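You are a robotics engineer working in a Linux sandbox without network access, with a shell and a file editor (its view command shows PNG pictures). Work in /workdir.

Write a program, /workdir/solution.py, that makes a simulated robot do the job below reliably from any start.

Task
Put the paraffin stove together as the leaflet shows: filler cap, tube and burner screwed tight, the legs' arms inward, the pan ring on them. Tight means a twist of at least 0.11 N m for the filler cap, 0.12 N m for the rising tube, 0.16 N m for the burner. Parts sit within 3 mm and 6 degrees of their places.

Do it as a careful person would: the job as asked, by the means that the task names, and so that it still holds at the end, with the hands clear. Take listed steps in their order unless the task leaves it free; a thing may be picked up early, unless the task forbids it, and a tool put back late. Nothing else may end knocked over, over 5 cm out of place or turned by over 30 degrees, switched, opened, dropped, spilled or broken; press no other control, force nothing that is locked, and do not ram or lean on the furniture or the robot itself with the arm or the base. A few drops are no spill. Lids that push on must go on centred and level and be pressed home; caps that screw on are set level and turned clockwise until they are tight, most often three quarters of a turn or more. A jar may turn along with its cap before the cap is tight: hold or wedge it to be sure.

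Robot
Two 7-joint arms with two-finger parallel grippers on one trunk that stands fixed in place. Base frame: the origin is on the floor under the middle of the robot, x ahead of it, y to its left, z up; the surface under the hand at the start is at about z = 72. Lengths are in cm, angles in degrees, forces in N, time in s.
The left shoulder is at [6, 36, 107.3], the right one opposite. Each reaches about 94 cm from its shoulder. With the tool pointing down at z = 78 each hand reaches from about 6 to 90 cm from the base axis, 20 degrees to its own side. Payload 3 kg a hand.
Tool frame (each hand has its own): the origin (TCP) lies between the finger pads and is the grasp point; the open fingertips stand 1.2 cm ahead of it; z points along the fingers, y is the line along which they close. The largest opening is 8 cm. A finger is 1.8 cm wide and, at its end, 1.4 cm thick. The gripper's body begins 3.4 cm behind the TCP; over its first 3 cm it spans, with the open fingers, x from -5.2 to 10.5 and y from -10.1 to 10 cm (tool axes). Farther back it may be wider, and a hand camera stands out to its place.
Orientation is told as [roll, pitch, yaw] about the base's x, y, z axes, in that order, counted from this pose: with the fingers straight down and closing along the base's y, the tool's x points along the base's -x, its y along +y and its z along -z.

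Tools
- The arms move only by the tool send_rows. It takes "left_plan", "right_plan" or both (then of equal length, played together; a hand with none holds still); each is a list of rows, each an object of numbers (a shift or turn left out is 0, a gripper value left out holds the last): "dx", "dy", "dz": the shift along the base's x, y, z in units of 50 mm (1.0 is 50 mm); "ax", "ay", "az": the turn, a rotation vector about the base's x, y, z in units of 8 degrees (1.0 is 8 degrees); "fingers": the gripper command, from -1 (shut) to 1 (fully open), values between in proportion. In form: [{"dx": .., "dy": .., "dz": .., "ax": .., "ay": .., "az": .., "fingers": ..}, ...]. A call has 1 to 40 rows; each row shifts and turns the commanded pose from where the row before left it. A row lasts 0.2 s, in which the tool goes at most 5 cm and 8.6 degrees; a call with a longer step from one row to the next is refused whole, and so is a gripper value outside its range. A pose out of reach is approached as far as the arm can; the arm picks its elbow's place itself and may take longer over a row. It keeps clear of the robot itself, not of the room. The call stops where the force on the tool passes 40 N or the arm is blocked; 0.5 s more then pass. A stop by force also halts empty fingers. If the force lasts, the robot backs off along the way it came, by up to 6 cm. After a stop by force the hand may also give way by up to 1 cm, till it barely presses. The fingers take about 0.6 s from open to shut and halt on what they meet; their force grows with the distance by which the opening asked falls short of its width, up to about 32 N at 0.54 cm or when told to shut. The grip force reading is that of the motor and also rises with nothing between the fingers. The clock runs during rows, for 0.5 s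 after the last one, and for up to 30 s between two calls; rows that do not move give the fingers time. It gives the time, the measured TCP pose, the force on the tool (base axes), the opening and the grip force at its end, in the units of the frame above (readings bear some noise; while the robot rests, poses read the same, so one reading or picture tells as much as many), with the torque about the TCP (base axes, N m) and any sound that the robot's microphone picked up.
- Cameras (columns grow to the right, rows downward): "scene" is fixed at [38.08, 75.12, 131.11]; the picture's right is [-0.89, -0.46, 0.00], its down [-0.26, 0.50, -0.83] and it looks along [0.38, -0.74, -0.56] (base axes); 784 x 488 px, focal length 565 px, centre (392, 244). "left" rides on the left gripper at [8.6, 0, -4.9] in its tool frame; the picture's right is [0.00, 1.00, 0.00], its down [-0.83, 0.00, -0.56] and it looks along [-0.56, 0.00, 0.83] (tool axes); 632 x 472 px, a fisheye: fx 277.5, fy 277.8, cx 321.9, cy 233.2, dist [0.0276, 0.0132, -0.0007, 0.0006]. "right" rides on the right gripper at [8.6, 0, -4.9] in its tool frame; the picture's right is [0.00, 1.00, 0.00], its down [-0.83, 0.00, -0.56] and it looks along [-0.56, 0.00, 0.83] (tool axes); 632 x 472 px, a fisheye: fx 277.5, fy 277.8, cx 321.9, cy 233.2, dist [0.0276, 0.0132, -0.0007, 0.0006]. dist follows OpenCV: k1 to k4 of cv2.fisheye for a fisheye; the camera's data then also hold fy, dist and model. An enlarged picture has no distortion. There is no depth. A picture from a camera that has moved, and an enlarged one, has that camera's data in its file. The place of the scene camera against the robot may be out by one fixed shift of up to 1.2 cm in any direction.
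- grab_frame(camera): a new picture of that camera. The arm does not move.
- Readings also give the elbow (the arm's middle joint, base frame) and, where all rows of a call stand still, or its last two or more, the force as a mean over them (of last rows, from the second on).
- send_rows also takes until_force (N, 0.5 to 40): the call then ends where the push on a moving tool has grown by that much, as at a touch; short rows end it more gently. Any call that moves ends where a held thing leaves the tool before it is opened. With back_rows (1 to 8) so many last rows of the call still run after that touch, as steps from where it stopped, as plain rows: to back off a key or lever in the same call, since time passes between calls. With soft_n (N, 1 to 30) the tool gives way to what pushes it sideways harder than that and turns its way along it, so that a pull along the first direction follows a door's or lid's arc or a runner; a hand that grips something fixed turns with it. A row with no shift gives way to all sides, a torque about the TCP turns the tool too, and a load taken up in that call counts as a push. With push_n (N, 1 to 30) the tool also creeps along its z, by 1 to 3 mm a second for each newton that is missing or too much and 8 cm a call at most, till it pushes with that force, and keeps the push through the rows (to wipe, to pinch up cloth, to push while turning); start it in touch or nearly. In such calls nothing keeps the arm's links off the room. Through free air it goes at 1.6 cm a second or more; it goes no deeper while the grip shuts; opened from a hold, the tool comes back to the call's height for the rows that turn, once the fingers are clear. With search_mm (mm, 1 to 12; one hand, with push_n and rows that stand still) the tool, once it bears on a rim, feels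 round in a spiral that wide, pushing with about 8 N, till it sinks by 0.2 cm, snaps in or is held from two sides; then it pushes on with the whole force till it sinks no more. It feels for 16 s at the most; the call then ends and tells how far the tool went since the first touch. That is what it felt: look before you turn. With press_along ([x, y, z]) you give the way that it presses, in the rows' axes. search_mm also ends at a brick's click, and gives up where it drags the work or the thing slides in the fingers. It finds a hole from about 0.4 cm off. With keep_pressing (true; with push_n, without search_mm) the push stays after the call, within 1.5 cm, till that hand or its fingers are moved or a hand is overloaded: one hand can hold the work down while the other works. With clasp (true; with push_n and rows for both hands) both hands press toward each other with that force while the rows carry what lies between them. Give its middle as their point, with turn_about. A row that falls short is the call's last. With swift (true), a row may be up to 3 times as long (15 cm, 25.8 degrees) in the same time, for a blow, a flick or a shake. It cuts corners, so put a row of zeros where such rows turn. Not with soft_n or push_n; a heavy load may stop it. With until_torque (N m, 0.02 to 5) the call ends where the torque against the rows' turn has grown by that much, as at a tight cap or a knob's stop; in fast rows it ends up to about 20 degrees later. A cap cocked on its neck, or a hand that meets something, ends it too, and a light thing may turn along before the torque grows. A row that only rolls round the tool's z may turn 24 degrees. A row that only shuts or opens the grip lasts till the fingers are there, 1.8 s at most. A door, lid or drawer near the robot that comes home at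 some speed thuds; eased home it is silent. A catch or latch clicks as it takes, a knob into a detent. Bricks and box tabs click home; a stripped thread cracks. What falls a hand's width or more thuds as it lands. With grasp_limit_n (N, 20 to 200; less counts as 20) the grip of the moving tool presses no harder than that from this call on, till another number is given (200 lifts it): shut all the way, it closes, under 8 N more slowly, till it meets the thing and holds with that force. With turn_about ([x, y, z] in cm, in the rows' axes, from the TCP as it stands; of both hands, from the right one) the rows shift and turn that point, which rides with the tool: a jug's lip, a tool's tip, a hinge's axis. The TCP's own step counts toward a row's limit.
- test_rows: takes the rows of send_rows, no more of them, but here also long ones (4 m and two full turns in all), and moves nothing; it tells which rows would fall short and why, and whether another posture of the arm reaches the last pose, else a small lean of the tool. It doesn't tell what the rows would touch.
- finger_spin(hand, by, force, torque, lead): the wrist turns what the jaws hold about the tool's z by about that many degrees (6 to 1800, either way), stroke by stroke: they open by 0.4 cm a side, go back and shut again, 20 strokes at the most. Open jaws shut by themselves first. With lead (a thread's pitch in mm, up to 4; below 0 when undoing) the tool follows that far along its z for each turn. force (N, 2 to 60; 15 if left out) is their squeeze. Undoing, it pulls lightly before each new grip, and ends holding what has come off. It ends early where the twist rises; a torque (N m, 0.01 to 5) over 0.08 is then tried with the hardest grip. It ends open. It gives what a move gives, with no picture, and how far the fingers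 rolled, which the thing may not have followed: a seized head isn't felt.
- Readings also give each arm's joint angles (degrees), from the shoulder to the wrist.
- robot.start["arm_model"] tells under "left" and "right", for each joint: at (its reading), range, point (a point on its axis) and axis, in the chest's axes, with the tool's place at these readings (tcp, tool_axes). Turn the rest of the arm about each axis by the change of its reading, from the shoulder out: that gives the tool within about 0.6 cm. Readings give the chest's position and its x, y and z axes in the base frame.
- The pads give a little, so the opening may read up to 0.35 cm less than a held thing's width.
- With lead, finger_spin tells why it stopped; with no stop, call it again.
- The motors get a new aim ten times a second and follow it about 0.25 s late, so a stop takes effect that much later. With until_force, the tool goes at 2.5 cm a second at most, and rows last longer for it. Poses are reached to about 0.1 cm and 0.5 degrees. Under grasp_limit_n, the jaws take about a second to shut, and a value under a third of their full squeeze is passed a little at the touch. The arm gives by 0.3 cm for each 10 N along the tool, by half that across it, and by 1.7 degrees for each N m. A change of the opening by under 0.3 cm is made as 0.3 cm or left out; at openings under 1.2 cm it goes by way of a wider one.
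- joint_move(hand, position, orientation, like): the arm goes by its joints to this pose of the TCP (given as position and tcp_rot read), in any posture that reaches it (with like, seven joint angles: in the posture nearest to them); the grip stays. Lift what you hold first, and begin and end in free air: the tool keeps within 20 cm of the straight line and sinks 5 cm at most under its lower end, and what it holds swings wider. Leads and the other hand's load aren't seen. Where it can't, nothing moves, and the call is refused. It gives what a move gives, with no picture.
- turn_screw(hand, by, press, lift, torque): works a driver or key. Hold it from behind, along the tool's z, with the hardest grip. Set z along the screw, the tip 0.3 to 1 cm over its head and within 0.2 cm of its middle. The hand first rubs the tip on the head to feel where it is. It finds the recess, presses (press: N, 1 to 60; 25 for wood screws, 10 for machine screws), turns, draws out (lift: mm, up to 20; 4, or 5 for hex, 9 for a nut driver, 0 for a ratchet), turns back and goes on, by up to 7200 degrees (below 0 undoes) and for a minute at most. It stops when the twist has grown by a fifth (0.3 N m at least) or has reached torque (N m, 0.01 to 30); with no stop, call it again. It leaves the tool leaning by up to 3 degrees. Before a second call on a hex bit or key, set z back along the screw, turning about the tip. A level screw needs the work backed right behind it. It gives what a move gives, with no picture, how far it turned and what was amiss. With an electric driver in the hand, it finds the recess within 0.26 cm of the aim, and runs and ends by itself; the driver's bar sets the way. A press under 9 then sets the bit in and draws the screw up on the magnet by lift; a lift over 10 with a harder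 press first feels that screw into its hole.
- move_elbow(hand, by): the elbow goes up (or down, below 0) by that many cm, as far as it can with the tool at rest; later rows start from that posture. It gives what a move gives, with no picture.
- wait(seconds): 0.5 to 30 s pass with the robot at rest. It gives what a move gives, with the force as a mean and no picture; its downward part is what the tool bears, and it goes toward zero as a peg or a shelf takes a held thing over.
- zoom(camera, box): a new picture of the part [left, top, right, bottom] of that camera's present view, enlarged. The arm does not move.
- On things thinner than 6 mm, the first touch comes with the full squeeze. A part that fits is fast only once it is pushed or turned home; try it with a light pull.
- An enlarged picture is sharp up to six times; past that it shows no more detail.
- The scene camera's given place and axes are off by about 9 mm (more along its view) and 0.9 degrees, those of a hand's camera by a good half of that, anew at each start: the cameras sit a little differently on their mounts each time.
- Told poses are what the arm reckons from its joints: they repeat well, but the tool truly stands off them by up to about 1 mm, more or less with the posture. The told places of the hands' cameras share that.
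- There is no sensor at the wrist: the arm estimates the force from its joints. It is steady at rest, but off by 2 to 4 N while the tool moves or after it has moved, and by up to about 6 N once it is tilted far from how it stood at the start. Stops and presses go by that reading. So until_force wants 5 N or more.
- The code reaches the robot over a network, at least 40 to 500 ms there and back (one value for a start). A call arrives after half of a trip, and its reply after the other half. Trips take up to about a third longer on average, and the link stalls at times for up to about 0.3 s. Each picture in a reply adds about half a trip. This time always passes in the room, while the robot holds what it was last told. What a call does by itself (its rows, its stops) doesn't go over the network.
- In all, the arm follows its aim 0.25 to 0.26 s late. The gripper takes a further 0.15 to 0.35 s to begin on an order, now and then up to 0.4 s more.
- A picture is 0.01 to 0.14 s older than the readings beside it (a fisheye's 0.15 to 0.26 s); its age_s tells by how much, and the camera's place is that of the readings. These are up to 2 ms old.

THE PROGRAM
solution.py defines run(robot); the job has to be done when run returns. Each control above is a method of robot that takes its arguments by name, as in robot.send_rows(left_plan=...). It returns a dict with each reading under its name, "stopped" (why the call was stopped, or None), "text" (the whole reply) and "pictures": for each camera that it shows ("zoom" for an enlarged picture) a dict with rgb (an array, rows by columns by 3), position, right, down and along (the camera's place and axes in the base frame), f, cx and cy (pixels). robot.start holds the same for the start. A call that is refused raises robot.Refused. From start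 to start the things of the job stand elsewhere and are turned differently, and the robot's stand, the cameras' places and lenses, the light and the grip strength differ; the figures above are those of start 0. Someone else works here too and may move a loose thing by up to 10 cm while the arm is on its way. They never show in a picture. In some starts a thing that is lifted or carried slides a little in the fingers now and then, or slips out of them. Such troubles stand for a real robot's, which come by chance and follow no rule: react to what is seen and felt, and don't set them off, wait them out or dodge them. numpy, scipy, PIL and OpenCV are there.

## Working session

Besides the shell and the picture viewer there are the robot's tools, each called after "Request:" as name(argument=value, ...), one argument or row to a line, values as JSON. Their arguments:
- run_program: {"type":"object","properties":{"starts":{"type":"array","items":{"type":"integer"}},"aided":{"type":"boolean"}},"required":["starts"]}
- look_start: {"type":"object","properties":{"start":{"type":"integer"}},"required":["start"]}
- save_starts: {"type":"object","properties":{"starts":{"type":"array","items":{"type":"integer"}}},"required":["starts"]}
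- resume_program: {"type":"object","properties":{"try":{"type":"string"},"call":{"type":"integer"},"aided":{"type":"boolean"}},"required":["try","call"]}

Start 0 reads:
time_s: 0.0
left_position: [52.58, 29.67, 109.21]
left_tcp_rot: [0.0, 0.0, 0.0]
left_force: [0.0, 0.0, 0.0]
left_ft_torque: [0.0, 0.0, 0.0]
left_opening: 8.01
left_grasp_force: 0.1
left_joint angles: [2.8, -14.3, 4.6, 131.1, 1.3, 63.1, 6.7]
left_elbow: [6.18, 35.29, 140.0]
right_position: [65.92, -20.32, 107.1]
right_tcp_rot: [0.0, 0.0, 0.0]
right_force: [0.0, 0.0, 0.0]
right_ft_torque: [0.0, 0.0, 0.0]
right_opening: 8.01
right_grasp_force: 0.0
right_joint angles: [9.8, 12.4, 5.3, 102.4, -1.2, 65.2, 15.5]
right_elbow: [20.49, -32.7, 136.39]
chest position: [-0.0, -0.01, 107.3]
chest axes: [[1.0, 0.0, 0.0], [0.0, 1.0, 0.0], [0.0, 0.0, 1.0]]
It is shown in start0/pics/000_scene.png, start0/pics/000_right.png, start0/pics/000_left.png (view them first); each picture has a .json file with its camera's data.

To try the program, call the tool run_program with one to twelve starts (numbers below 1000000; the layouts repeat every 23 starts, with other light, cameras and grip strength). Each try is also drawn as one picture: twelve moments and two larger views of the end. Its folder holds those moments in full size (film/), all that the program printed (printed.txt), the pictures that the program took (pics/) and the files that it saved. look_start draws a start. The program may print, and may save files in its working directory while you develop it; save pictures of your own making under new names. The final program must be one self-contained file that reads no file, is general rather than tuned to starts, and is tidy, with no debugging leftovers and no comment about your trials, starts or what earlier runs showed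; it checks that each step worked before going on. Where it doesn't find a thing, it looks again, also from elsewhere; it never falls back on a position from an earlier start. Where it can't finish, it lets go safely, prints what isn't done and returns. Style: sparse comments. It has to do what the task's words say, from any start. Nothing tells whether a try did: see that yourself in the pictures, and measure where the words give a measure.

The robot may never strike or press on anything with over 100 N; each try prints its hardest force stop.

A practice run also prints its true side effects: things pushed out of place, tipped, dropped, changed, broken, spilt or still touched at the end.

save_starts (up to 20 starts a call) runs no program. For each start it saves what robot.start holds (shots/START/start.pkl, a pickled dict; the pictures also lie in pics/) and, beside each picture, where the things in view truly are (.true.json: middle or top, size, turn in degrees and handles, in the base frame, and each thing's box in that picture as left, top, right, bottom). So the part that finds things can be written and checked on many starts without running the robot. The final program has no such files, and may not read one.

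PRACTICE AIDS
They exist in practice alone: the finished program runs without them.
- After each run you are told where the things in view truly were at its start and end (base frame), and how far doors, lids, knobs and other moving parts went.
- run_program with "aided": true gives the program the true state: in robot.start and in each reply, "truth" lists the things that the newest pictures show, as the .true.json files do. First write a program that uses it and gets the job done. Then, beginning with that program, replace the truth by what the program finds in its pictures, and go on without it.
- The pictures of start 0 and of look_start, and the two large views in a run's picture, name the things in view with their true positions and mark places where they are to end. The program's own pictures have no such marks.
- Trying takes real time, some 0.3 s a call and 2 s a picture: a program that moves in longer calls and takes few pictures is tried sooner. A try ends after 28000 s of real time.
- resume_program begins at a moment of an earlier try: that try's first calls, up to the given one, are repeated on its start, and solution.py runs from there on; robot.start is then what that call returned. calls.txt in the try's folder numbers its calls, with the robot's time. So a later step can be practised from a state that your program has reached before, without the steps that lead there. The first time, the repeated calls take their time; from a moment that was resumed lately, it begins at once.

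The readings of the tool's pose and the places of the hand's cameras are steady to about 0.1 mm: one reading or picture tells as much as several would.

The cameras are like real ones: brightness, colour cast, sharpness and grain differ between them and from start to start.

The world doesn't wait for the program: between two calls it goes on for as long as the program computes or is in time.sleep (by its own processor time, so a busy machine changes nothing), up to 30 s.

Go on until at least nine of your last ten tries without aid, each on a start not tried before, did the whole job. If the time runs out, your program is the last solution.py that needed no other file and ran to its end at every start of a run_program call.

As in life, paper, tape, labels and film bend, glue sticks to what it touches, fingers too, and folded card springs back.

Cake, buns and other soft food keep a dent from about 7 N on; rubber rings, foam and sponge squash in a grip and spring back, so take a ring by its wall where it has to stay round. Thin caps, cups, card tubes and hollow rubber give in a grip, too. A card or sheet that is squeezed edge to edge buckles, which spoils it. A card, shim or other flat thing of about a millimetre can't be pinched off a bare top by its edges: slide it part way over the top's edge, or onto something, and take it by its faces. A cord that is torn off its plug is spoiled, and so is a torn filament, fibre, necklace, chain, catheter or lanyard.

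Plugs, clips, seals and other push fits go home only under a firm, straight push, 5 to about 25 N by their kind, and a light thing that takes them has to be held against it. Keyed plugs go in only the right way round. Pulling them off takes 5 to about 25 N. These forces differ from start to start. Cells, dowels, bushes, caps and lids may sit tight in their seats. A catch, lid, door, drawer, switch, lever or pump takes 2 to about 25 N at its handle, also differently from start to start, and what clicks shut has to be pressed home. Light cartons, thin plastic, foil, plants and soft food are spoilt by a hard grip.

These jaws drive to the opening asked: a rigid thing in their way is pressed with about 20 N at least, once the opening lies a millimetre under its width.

```bash
cd /workdir; ls -laR . | head -50; for f in start0/pics/*.json; do echo $f; cat $f; echo; done; nproc; free -g; python3 -V
```

```text
.:
total 16
drwxr-xr-x  4 agent agent 4096 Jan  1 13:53 .
drwxr-xr-x 22 root  root  4096 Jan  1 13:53 ..
drwxr-xr-x  2 agent agent 4096 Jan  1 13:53 pics
drwxr-xr-x  3 agent agent 4096 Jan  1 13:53 start0

./pics:
total 8
drwxr-xr-x 2 agent agent 4096 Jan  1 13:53 .
drwxr-xr-x 4 agent agent 4096 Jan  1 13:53 ..

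./start0:
total 12
drwxr-xr-x 3 agent agent 4096 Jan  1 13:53 .
drwxr-xr-x 4 agent agent 4096 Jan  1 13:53 ..
drwxr-xr-x 2 agent agent 4096 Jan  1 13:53 pics

./start0/pics:
total 1412
drwxr-xr-x 2 agent agent   4096 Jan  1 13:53 .
drwxr-xr-x 3 agent agent   4096 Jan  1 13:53 ..
-rw-r--r-- 1 agent agent    270 Jan  1  1970 000_left.json
-rw-r--r-- 1 agent agent 406597 Jan  1  1970 000_left.png
-rw-r--r-- 1 agent agent    272 Jan  1  1970 000_right.json
-rw-r--r-- 1 agent agent 444885 Jan  1  1970 000_right.png
-rw-r--r-- 1 agent agent    196 Jan  1  1970 000_scene.json
-rw-r--r-- 1 agent agent 568149 Jan  1  1970 000_scene.png
start0/pics/000_left.json
{"position": [43.99, 29.74, 114.13], "right": [-0.0006, 1.0, -0.0008], "down": [0.8271, 0.001, 0.5621], "along": [0.5621, -0.0003, -0.8271], "f": 277.5, "cx": 321.9, "cy": 233.2, "fy": 277.8, "dist": [0.0276, 0.0132, -0.0007, 0.0006], "model": "fisheye", "age_s": 0.211}
start0/pics/000_right.json
{"position": [57.33, -20.39, 112.01], "right": [-0.0004, 1.0, -0.0007], "down": [0.8271, 0.0008, 0.5621], "along": [0.5621, -0.0004, -0.8271], "f": 277.5, "cx": 321.9, "cy": 233.2, "fy": 277.8, "dist": [0.0276, 0.0132, -0.0007, 0.0006], "model": "fisheye", "age_s": 0.203}
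start0/pics/000_scene.json
{"position": [38.08, 75.12, 131.11], "right": [-0.8901, -0.4558, 0.0], "down": [-0.2554, 0.4987, -0.8283], "along": [0.3775, -0.7373, -0.5603], "f": 564.6, "cx": 392.0, "cy": 244.0, "age_s": 0.04}
2
               total        used        free      shared  buff/cache   available
Mem:               3           0           3           0           0           3
Swap:              0           0           0
Python 3.13.15
```

View /workdir/start0/pics/000_scene.png

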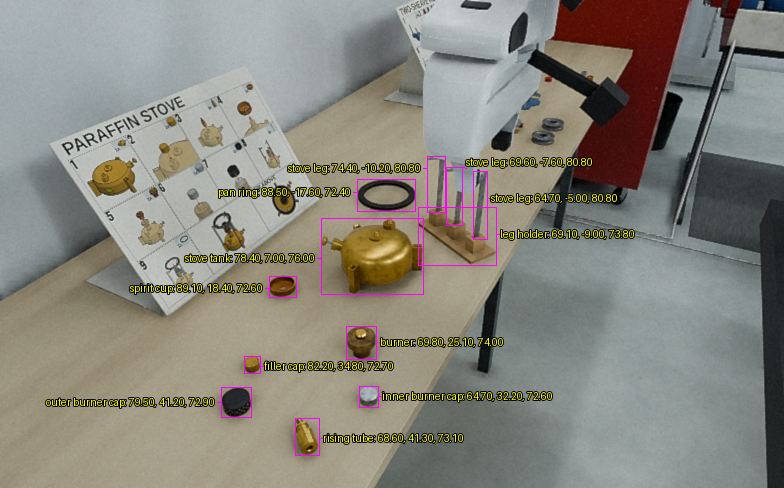

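View /workdir/start0/pics/000_right.png

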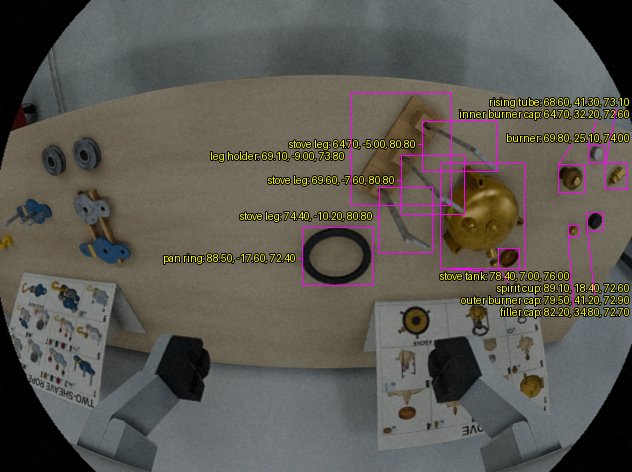

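View /workdir/start0/pics/000_left.png

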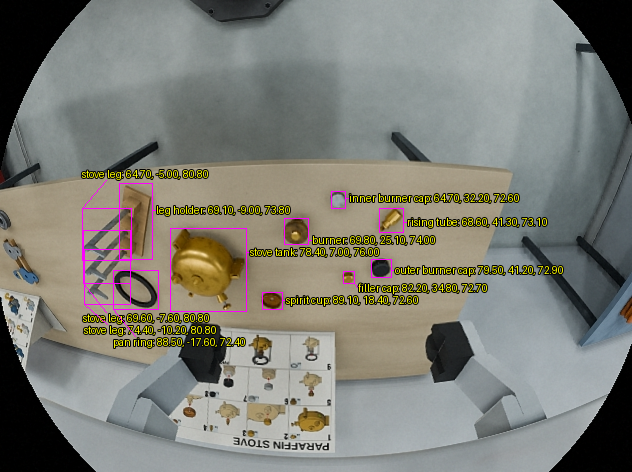

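Request:
save_starts(
  starts=[0,1,2,3,4,5,6,7,8,9,10,11],
)

```text
shots/0: start.pkl, pics/000_scene.true.json, pics/000_right.true.json, pics/000_left.true.json
shots/1: start.pkl, pics/000_scene.true.json, pics/000_right.true.json, pics/000_left.true.json
shots/2: start.pkl, pics/000_scene.true.json, pics/000_right.true.json, pics/000_left.true.json
shots/3: start.pkl, pics/000_scene.true.json, pics/000_right.true.json, pics/000_left.true.json
shots/4: start.pkl, pics/000_scene.true.json, pics/000_right.true.json, pics/000_left.true.json
shots/5: start.pkl, pics/000_scene.true.json, pics/000_right.true.json, pics/000_left.true.json
shots/6: start.pkl, pics/000_scene.true.json, pics/000_right.true.json, pics/000_left.true.json
shots/7: start.pkl, pics/000_scene.true.json, pics/000_right.true.json, pics/000_left.true.json
shots/8: start.pkl, pics/000_scene.true.json, pics/000_right.true.json, pics/000_left.true.json
shots/9: start.pkl, pics/000_scene.true.json, pics/000_right.true.json, pics/000_left.true.json
shots/10: start.pkl, pics/000_scene.true.json, pics/000_right.true.json, pics/000_left.true.json
shots/11: start.pkl, pics/000_scene.true.json, pics/000_right.true.json, pics/000_left.true.json
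```

```bash
cd /workdir; cat > solution.py <<'EOF'
import numpy as np, pickle
from PIL import Image
def run(robot):
    s = robot.start
    print({k:(v if k not in('pictures',) else list(v)) for k,v in s.items()})
    print([m for m in dir(robot) if not m.startswith('_')])
    for i,box in enumerate([[40,60,330,320],[50,110,180,240],[150,65,280,195],[90,180,220,310],[190,140,320,270],[310,200,440,310],[400,140,520,280],[210,320,400,470]]):
        r = robot.zoom(camera='scene', box=box)
        p = r['pictures']['zoom']
        print({k:(v if k!='rgb' else v.shape) for k,v in p.items()})
        print(r['text'])
        Image.fromarray(p['rgb']).save(f'z{i}.png')
EOF
```

```text
(no output)
```

Request:
run_program(
  starts=[0],
  aided=true,
)

```text
start 0: the program ran to its end; ended at 4 s after 8 calls; force stops 0; side effects: none; picture: runs/002_start0/film.png
truly, at the start (base frame, cm): stove tank middle [78.4, 7.0, 76.0], turned -3.0 degrees; stove leg middle [64.7, -5.0, 80.8], turned -119.0 degrees; stove leg middle [69.6, -7.6, 80.8], turned -119.0 degrees; stove leg middle [74.4, -10.2, 80.8], turned -119.0 degrees; pan ring middle [88.5, -17.6, 72.4], turned 167.0 degrees; spirit cup middle [89.1, 18.4, 72.6], turned 178.0 degrees; inner burner cap middle [64.7, 32.2, 72.6], turned -153.0 degrees; outer burner cap middle [79.5, 41.2, 72.9], turned 3.0 degrees; filler cap middle [82.2, 34.8, 72.7], turned 178.0 degrees; rising tube middle [68.6, 41.3, 73.1], turned -38.0 degrees; burner middle [69.8, 25.1, 74.0], turned -50.0 degrees; leg holder middle [69.1, -9.0, 73.8], turned -119.0 degrees
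truly, at the end (base frame, cm): stove tank middle [78.4, 7.0, 76.0], turned -3.0 degrees; stove leg middle [64.7, -5.0, 80.8], turned -119.0 degrees; stove leg middle [69.6, -7.6, 80.8], turned -119.0 degrees; stove leg middle [74.4, -10.2, 80.8], turned -119.0 degrees; pan ring middle [88.5, -17.6, 72.4], turned 167.0 degrees; spirit cup middle [89.1, 18.4, 72.6], turned 178.0 degrees; inner burner cap middle [64.7, 32.2, 72.6], turned -153.0 degrees; outer burner cap middle [79.5, 41.2, 72.9], turned 3.0 degrees; filler cap middle [82.2, 34.8, 72.7], turned 178.0 degrees; rising tube middle [68.6, 41.3, 73.1], turned -38.0 degrees; burner middle [69.8, 25.1, 74.0], turned -50.0 degrees; leg holder middle [69.1, -9.0, 73.8], turned -119.0 degrees
[-0.0004, 1.0, 0.0001], [-0.0002, 0.0001, -1.0]]}}}
['Refused', 'start']
{'position': array([ 38.08,  75.12, 131.11]), 'right': array([-0.8901, -0.4558,  0.    ]), 'down': array([-0.2554,  0.4987, -0.8283]), 'along': array([ 0.3775, -0.7373, -0.5603]), 'f': 1059.8, 'cx': 735.8, 'cy': 345.4, 'age_s': 0.046, 'rgb': (488, 784, 3)}
1.88 times; it has an f, cx and cy of its own
{'position': array([ 38.08,  75.12, 131.11]), 'right': array([-0.8901, -0.4558,  0.    ]), 'down': array([-0.2554,  0.4987, -0.8283]), 'along': array([ 0.3775, -0.7373, -0.5603]), 'f': 2119.6, 'cx': 1431.8, 'cy': 503.0, 'age_s': 0.087, 'rgb': (488, 784, 3)}
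3.75 times; it has an f, cx and cy of its own
{'position': array([ 38.08,  75.12, 131.11]), 'right': array([-0.8901, -0.4558,  0.    ]), 'down': array([-0.2554,  0.4987, -0.8283]), 'along': array([ 0.3775, -0.7373, -0.5603]), 'f': 2119.6, 'cx': 1056.4, 'cy': 671.9, 'age_s': 0.092, 'rgb': (488, 784, 3)}
3.75 times; it has an f, cx and cy of its own
{'position': array([ 38.08,  75.12, 131.11]), 'right': array([-0.8901, -0.4558,  0.    ]), 'down': array([-0.2554,  0.4987, -0.8283]), 'along': array([ 0.3775, -0.7373, -0.5603]), 'f': 2119.6, 'cx': 1281.7, 'cy': 240.2, 'age_s': 0.076, 'rgb': (488, 784, 3)}
3.75 times; it has an f, cx and cy of its own
{'position': array([ 38.08,  75.12, 131.11]), 'right': array([-0.8901, -0.4558,  0.    ]), 'down': array([-0.2554,  0.4987, -0.8283]), 'along': array([ 0.3775, -0.7373, -0.5603]), 'f': 2119.6, 'cx': 906.3, 'cy': 390.4, 'age_s': 0.07, 'rgb': (488, 784, 3)}
3.75 times; it has an f, cx and cy of its own
{'position': array([ 38.08,  75.12, 131.11]), 'right': array([-0.8901, -0.4558,  0.    ]), 'down': array([-0.2554,  0.4987, -0.8283]), 'along': array([ 0.3775, -0.7373, -0.5603]), 'f': 2504.9, 'cx': 467.4, 'cy': 195.2, 'age_s': 0.035, 'rgb': (488, 784, 3)}
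4.44 times; it has an f, cx and cy of its own
{'position': array([ 38.08,  75.12, 131.11]), 'right': array([-0.8901, -0.4558,  0.    ]), 'down': array([-0.2554,  0.4987, -0.8283]), 'along': array([ 0.3775, -0.7373, -0.5603]), 'f': 1968.2, 'cx': 155.0, 'cy': 362.5, 'age_s': 0.082, 'rgb': (488, 784, 3)}
3.49 times; it has an f, cx and cy of its own
{'position': array([ 38.08,  75.12, 131.11]), 'right': array([-0.8901, -0.4558,  0.    ]), 'down': array([-0.2554,  0.4987, -0.8283]), 'along': array([ 0.3775, -0.7373, -0.5603]), 'f': 1837.0, 'cx': 675.0, 'cy': -247.3, 'age_s': 0.096, 'rgb': (488, 784, 3)}
3.25 times; it has an f, cx and cy of its own
```

```bash
cd /workdir; ls -R runs | head -60; head -c 6000 runs/002_start0/printed.txt; echo; cat shots/0/pics/000_left.true.json; cat runs/002_start0/calls.txt
```

```text
runs:
002_start0

runs/002_start0:
calls.txt
film
film.png
pics
printed.txt
solution.py
z0.png
z1.png
z2.png
z3.png
z4.png
z5.png
z6.png
z7.png

runs/002_start0/film:
00_0s.png
01_0s.png
02_0s.png
03_0s.png
04_0s.png
05_0s.png
06_4s.png
07_4s.png
08_4s.png
09_4s.png
10_4s.png
11_4s.png

runs/002_start0/pics:
000_left.json
000_left.png
000_right.json
000_right.png
000_scene.json
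000_scene.png
001_zoom.json
001_zoom.png
002_zoom.json
002_zoom.png
003_zoom.json
003_zoom.png
004_zoom.json
004_zoom.png
005_zoom.json
005_zoom.png
006_zoom.json
006_zoom.png
007_zoom.json
007_zoom.png
008_zoom.json
008_zoom.png
{'stopped': None, 'text': 'time_s: 0.0\nleft_position: [52.58, 29.67, 109.21]\nleft_tcp_rot: [0.0, 0.0, 0.0]\nleft_force: [0.0, 0.0, 0.0]\nleft_ft_torque: [0.0, 0.0, 0.0]\nleft_opening: 8.01\nleft_grasp_force: 0.1\nleft_joint angles: [2.8, -14.3, 4.6, 131.1, 1.3, 63.1, 6.7]\nleft_elbow: [6.18, 35.29, 140.0]\nright_position: [65.92, -20.32, 107.1]\nright_tcp_rot: [0.0, 0.0, 0.0]\nright_force: [0.0, 0.0, 0.0]\nright_ft_torque: [0.0, 0.0, 0.0]\nright_opening: 8.01\nright_grasp_force: 0.0\nright_joint angles: [9.8, 12.4, 5.3, 102.4, -1.2, 65.2, 15.5]\nright_elbow: [20.49, -32.7, 136.39]\nchest position: [-0.0, -0.01, 107.3]\nchest axes: [[1.0, 0.0, 0.0], [0.0, 1.0, 0.0], [0.0, 0.0, 1.0]]', 'time_s': 0.0, 'left_position': [52.58, 29.67, 109.21], 'left_tcp_rot': [0.0, 0.0, 0.0], 'left_force': [0.0, 0.0, 0.0], 'left_ft_torque': [0.0, 0.0, 0.0], 'left_opening': 8.01, 'left_grasp_force': 0.1, 'left_joint angles': [2.8, -14.3, 4.6, 131.1, 1.3, 63.1, 6.7], 'left_elbow': [6.18, 35.29, 140.0], 'right_position': [65.92, -20.32, 107.1], 'right_tcp_rot': [0.0, 0.0, 0.0], 'right_force': [0.0, 0.0, 0.0], 'right_ft_torque': [0.0, 0.0, 0.0], 'right_opening': 8.01, 'right_grasp_force': 0.0, 'right_joint angles': [9.8, 12.4, 5.3, 102.4, -1.2, 65.2, 15.5], 'right_elbow': [20.49, -32.7, 136.39], 'chest position': [-0.0, -0.01, 107.3], 'chest axes': [[1.0, 0.0, 0.0], [0.0, 1.0, 0.0], [0.0, 0.0, 1.0]], 'truth': [{'name': 'stove tank', 'centre': [78.4, 7.0, 76.0], 'size': [15.5, 14.1, 8.1], 'yaw': -3.0, 'tilt': 0, 'foot_top_z': [72.0, 80.1]}, {'name': 'stove leg', 'centre':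 [64.7, -5.0, 80.8], 'size': [3.9, 0.4, 16.0], 'yaw': -119.0, 'tilt': 2, 'foot_top_z': [72.8, 88.8]}, {'name': 'stove leg', 'centre': [69.6, -7.6, 80.8], 'size': [3.9, 0.4, 16.0], 'yaw': -119.0, 'tilt': 2, 'foot_top_z': [72.8, 88.8]}, {'name': 'stove leg', 'centre': [74.4, -10.2, 80.8], 'size': [3.9, 0.4, 16.0], 'yaw': -119.0, 'tilt': 2, 'foot_top_z': [72.8, 88.8]}, {'name': 'pan ring', 'centre': [88.5, -17.6, 72.4], 'size': [12.2, 12.2, 0.9], 'yaw': 167.0, 'tilt': 0, 'foot_top_z': [72.0, 72.9]}, {'name': 'spirit cup', 'centre': [89.1, 18.4, 72.6], 'size': [4.2, 4.2, 1.2], 'yaw': 178.0, 'tilt': 0, 'foot_top_z': [72.0, 73.2]}, {'name': 'inner burner cap', 'centre': [64.7, 32.2, 72.6], 'size': [2.5, 2.5, 1.3], 'yaw': -153.0, 'tilt': 0, 'foot_top_z': [72.0, 73.3]}, {'name': 'outer burner cap', 'centre': [79.5, 41.2, 72.9], 'size': [3.6, 3.6, 1.8], 'yaw': 3.0, 'tilt': 0, 'foot_top_z': [72.0, 73.8]}, {'name': 'filler cap', 'centre': [82.2, 34.8, 72.7], 'size': [2.2, 2.2, 1.4], 'yaw': 178.0, 'tilt': 0, 'foot_top_z': [72.0, 73.4]}, {'name': 'rising tube', 'centre': [68.6, 41.3, 73.1], 'size': [2.2, 2.2, 4.7], 'yaw': -38.0, 'tilt': 90, 'foot_top_z': [72.0, 74.2]}, {'name': 'burner', 'centre': [69.8, 25.1, 74.0], 'size': [4.2, 4.2, 4.0], 'yaw': -50.0, 'tilt': 0, 'foot_top_z': [72.0, 76.0]}, {'name': 'leg holder', 'centre': [69.1, -9.0, 73.8], 'size': [6.0, 16.0, 3.6], 'yaw': -119.0, 'tilt': 0, 'foot_top_z': [72.0, 75.6]}], 'pictures': ['scene', 'right', 'left'], 'arm_model': {'left': {'at': [2.84, -14.26, 4.61, 131.15, 1.29, 63.08, 6.75], 'range': [[-164.0, 164.0], [-99.0, 99.0], [-164.0, 164.0], [6.0, 174.0], [-164.0, 164.0], [-33.0, 179.0], [-209.0, 119.0]], 'point': [[6.0, 36.0, 0.0], [6.0, 36.0, 0.0], [-1.77, 36.39, 30.63], [6.16, 35.33, 32.65], [43.84, 30.7, 22.61], [43.84,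 30.7, 22.61], [52.58, 29.67, 11.91]], 'axis': [[0.0, 0.0, -1.0], [0.0495, 0.9988, 0.0], [0.2459, -0.0122, -0.9692], [0.1271, 0.9917, 0.0198], [-0.8854, 0.1045, 0.4529], [0.117, 0.9931, -0.0003], [0.0003, 0.0002, 1.0]], 'slides': [False, False, False, False, False, False, False], 'tcp': [52.58, 29.66, 1.91], 'tool_axes': [[-1.0, -0.0005, 0.0003], [-0.0005, 1.0, -0.0002], [-0.0003, -0.0002, -1.0]]}, 'right': {'at': [9.79, 12.42, 5.3, 102.4, -1.24, 65.25, 15.46], 'range': [[-164.0, 164.0], [-99.0, 99.0], [-164.0, 164.0], [6.0, 174.0], [-164.0, 164.0], [-33.0, 179.0], [-209.0, 119.0]], 'point': [[6.0, -36.0, 0.0], [6.0, -36.0, 0.0], [12.7, -34.84, 30.86], [20.47, -32.73, 29.09], [57.45, -22.67, 20.5], [57.45, -22.67, 20.5], [65.93, -20.32, 9.8]], 'axis': [[0.0, 0.0, 1.0], [-0.17, 0.9854, 0.0], [0.212, 0.0366, 0.9766], [-0.2582, 0.9659, 0.0199], [0.8751, 0.2425, -0.4189], [-0.267, 0.9637, 0.0002], [-0.0002, 0.0001, -1.0]], 'slides': [False, False, False, False, False, False, False], 'tcp': [65.93, -20.31, -0.2], 'tool_axes': [[-1.0, -0.0004, 0.0002], [-0.0004, 1.0, 0.0001], [-0.0002, 0.0001, -1.0]]}}}
['Refused', 'start']
{'position': array([ 38.08,  75.12, 131.11]), 'right': array([-0.8901, -0.4558,  0.    ]), 'down': array([-0.2554,  0.4987, -0.8283]), 'along': array([ 0.3775, -0.7373, -0.5603]), 'f': 1059.8, 'cx': 735.8, 'cy': 345.4, 'age_s': 0.046, 'rgb': (488, 784, 3)}
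1.88 times; it has an f, cx and cy of its own
{'position': array([ 38.08,  75.12, 131.11]), 'right': array([-0.8901, -0.4558,  0.    ]), 'down': array([-0.2554,  0.4987, -0.8283]), 'along': array([ 0.3775, -0.7373, -0.5603]), 'f': 2119.6, 'cx': 1431.8, 'cy': 503.0, 'age_s': 0.087, 'rgb': (488, 784, 3)}
3.75 times; it has an f, cx and cy of its own
{'position': array([ 38.08,  75.12, 131.11]), 'right': array([-0.8901, -0.4558,  0.    ]), 'down': array([-0.2554,  0.4987, -0.8283]), 'along': array([ 0.3775, -0.7373, -0.5603]), 'f': 2119.6, 'cx': 1056.4, 'cy': 671.9, 'age_s': 0.092, 'rgb': (488, 784, 3)}
3.75 times; it has an f, cx and cy of its own
{'position': array([ 38.08,  75.12, 131.11]), 'right': array([-0.8901, -0.4558,  0.    ]), 'down': array([-0.2554,  0.4987, -0.8283]), 'along': array([ 0.3775, -0.7373, -0.5603]), 'f': 2119.6, 'cx': 1281.7, 'cy': 240.2, 'age_s': 0.076, 'rgb': (488, 784, 3)}
3.75 times; it has an f, cx and cy of its own
{'position': array([ 38.08,  75.12, 131.11]), 'right': array([-0.8901, -0.4558,  0.    ]), 'down': array([-0.2554,  0.4987, -0.8283]), 'along': array([ 0.3775, -0.7373, -0.5603]), 'f': 2119.6, 'cx': 906.3, 'cy': 390.4, 'age_s': 0.07, 'rgb': (488, 784, 3)}
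3.75 times; it has a
{"time_s": 0.0, "things": [{"name": "stove tank", "centre": [78.4, 7.0, 76.0], "size": [15.5, 14.1, 8.1], "yaw": -3.0, "tilt": 0, "foot_top_z": [72.0, 80.1], "box": [170, 228, 246, 311]}, {"name": "stove leg", "centre": [64.7, -5.0, 80.8], "size": [3.9, 0.4, 16.0], "yaw": -119.0, "tilt": 2, "foot_top_z": [72.8, 88.8], "box": [82, 208, 131, 260]}, {"name": "stove leg", "centre": [69.6, -7.6, 80.8], "size": [3.9, 0.4, 16.0], "yaw": -119.0, "tilt": 2, "foot_top_z": [72.8, 88.8], "box": [83, 230, 130, 283]}, {"name": "stove leg", "centre": [74.4, -10.2, 80.8], "size": [3.9, 0.4, 16.0], "yaw": -119.0, "tilt": 2, "foot_top_z": [72.8, 88.8], "box": [84, 249, 130, 304]}, {"name": "pan ring", "centre": [88.5, -17.6, 72.4], "size": [12.2, 12.2, 0.9], "yaw": 167.0, "tilt": 0, "foot_top_z": [72.0, 72.9], "box": [113, 270, 158, 309]}, {"name": "spirit cup", "centre": [89.1, 18.4, 72.6], "size": [4.2, 4.2, 1.2], "yaw": 178.0, "tilt": 0, "foot_top_z": [72.0, 73.2], "box": [262, 292, 282, 309]}, {"name": "inner burner cap", "centre": [64.7, 32.2, 72.6], "size": [2.5, 2.5, 1.3], "yaw": -153.0, "tilt": 0, "foot_top_z": [72.0, 73.3], "box": [331, 191, 345, 208]}, {"name": "outer burner cap", "centre": [79.5, 41.2, 72.9], "size": [3.6, 3.6, 1.8], "yaw": 3.0, "tilt": 0, "foot_top_z": [72.0, 73.8], "box": [371, 259, 391, 277]}, {"name": "filler cap", "centre": [82.2, 34.8, 72.7], "size": [2.2, 2.2, 1.4], "yaw": 178.0, "tilt": 0, "foot_top_z": [72.0, 73.4], "box": [343, 271, 354, 283]}, {"name": "rising tube", "centre": [68.6, 41.3, 73.1], "size": [2.2, 2.2, 4.7], "yaw": -38.0, "tilt": 90, "foot_top_z": [72.0, 74.2], "box": [379, 208, 403, 232]}, {"name": "burner", "centre": [69.8, 25.1, 74.0], "size": [4.2, 4.2, 4.0], "yaw": -50.0, "tilt": 0, "foot_top_z": [72.0, 76.0], "box":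 [284, 218, 308, 244]}, {"name": "leg holder", "centre": [69.1, -9.0, 73.8], "size": [6.0, 16.0, 3.6], "yaw": -119.0, "tilt": 0, "foot_top_z": [72.0, 75.6], "box": [119, 183, 152, 259]}]}1 0.1 s zoom
2 0.7 s zoom
3 1.2 s zoom
4 1.7 s zoom
5 2.2 s zoom
6 2.7 s zoom
7 3.4 s zoom
8 3.9 s zoom
```

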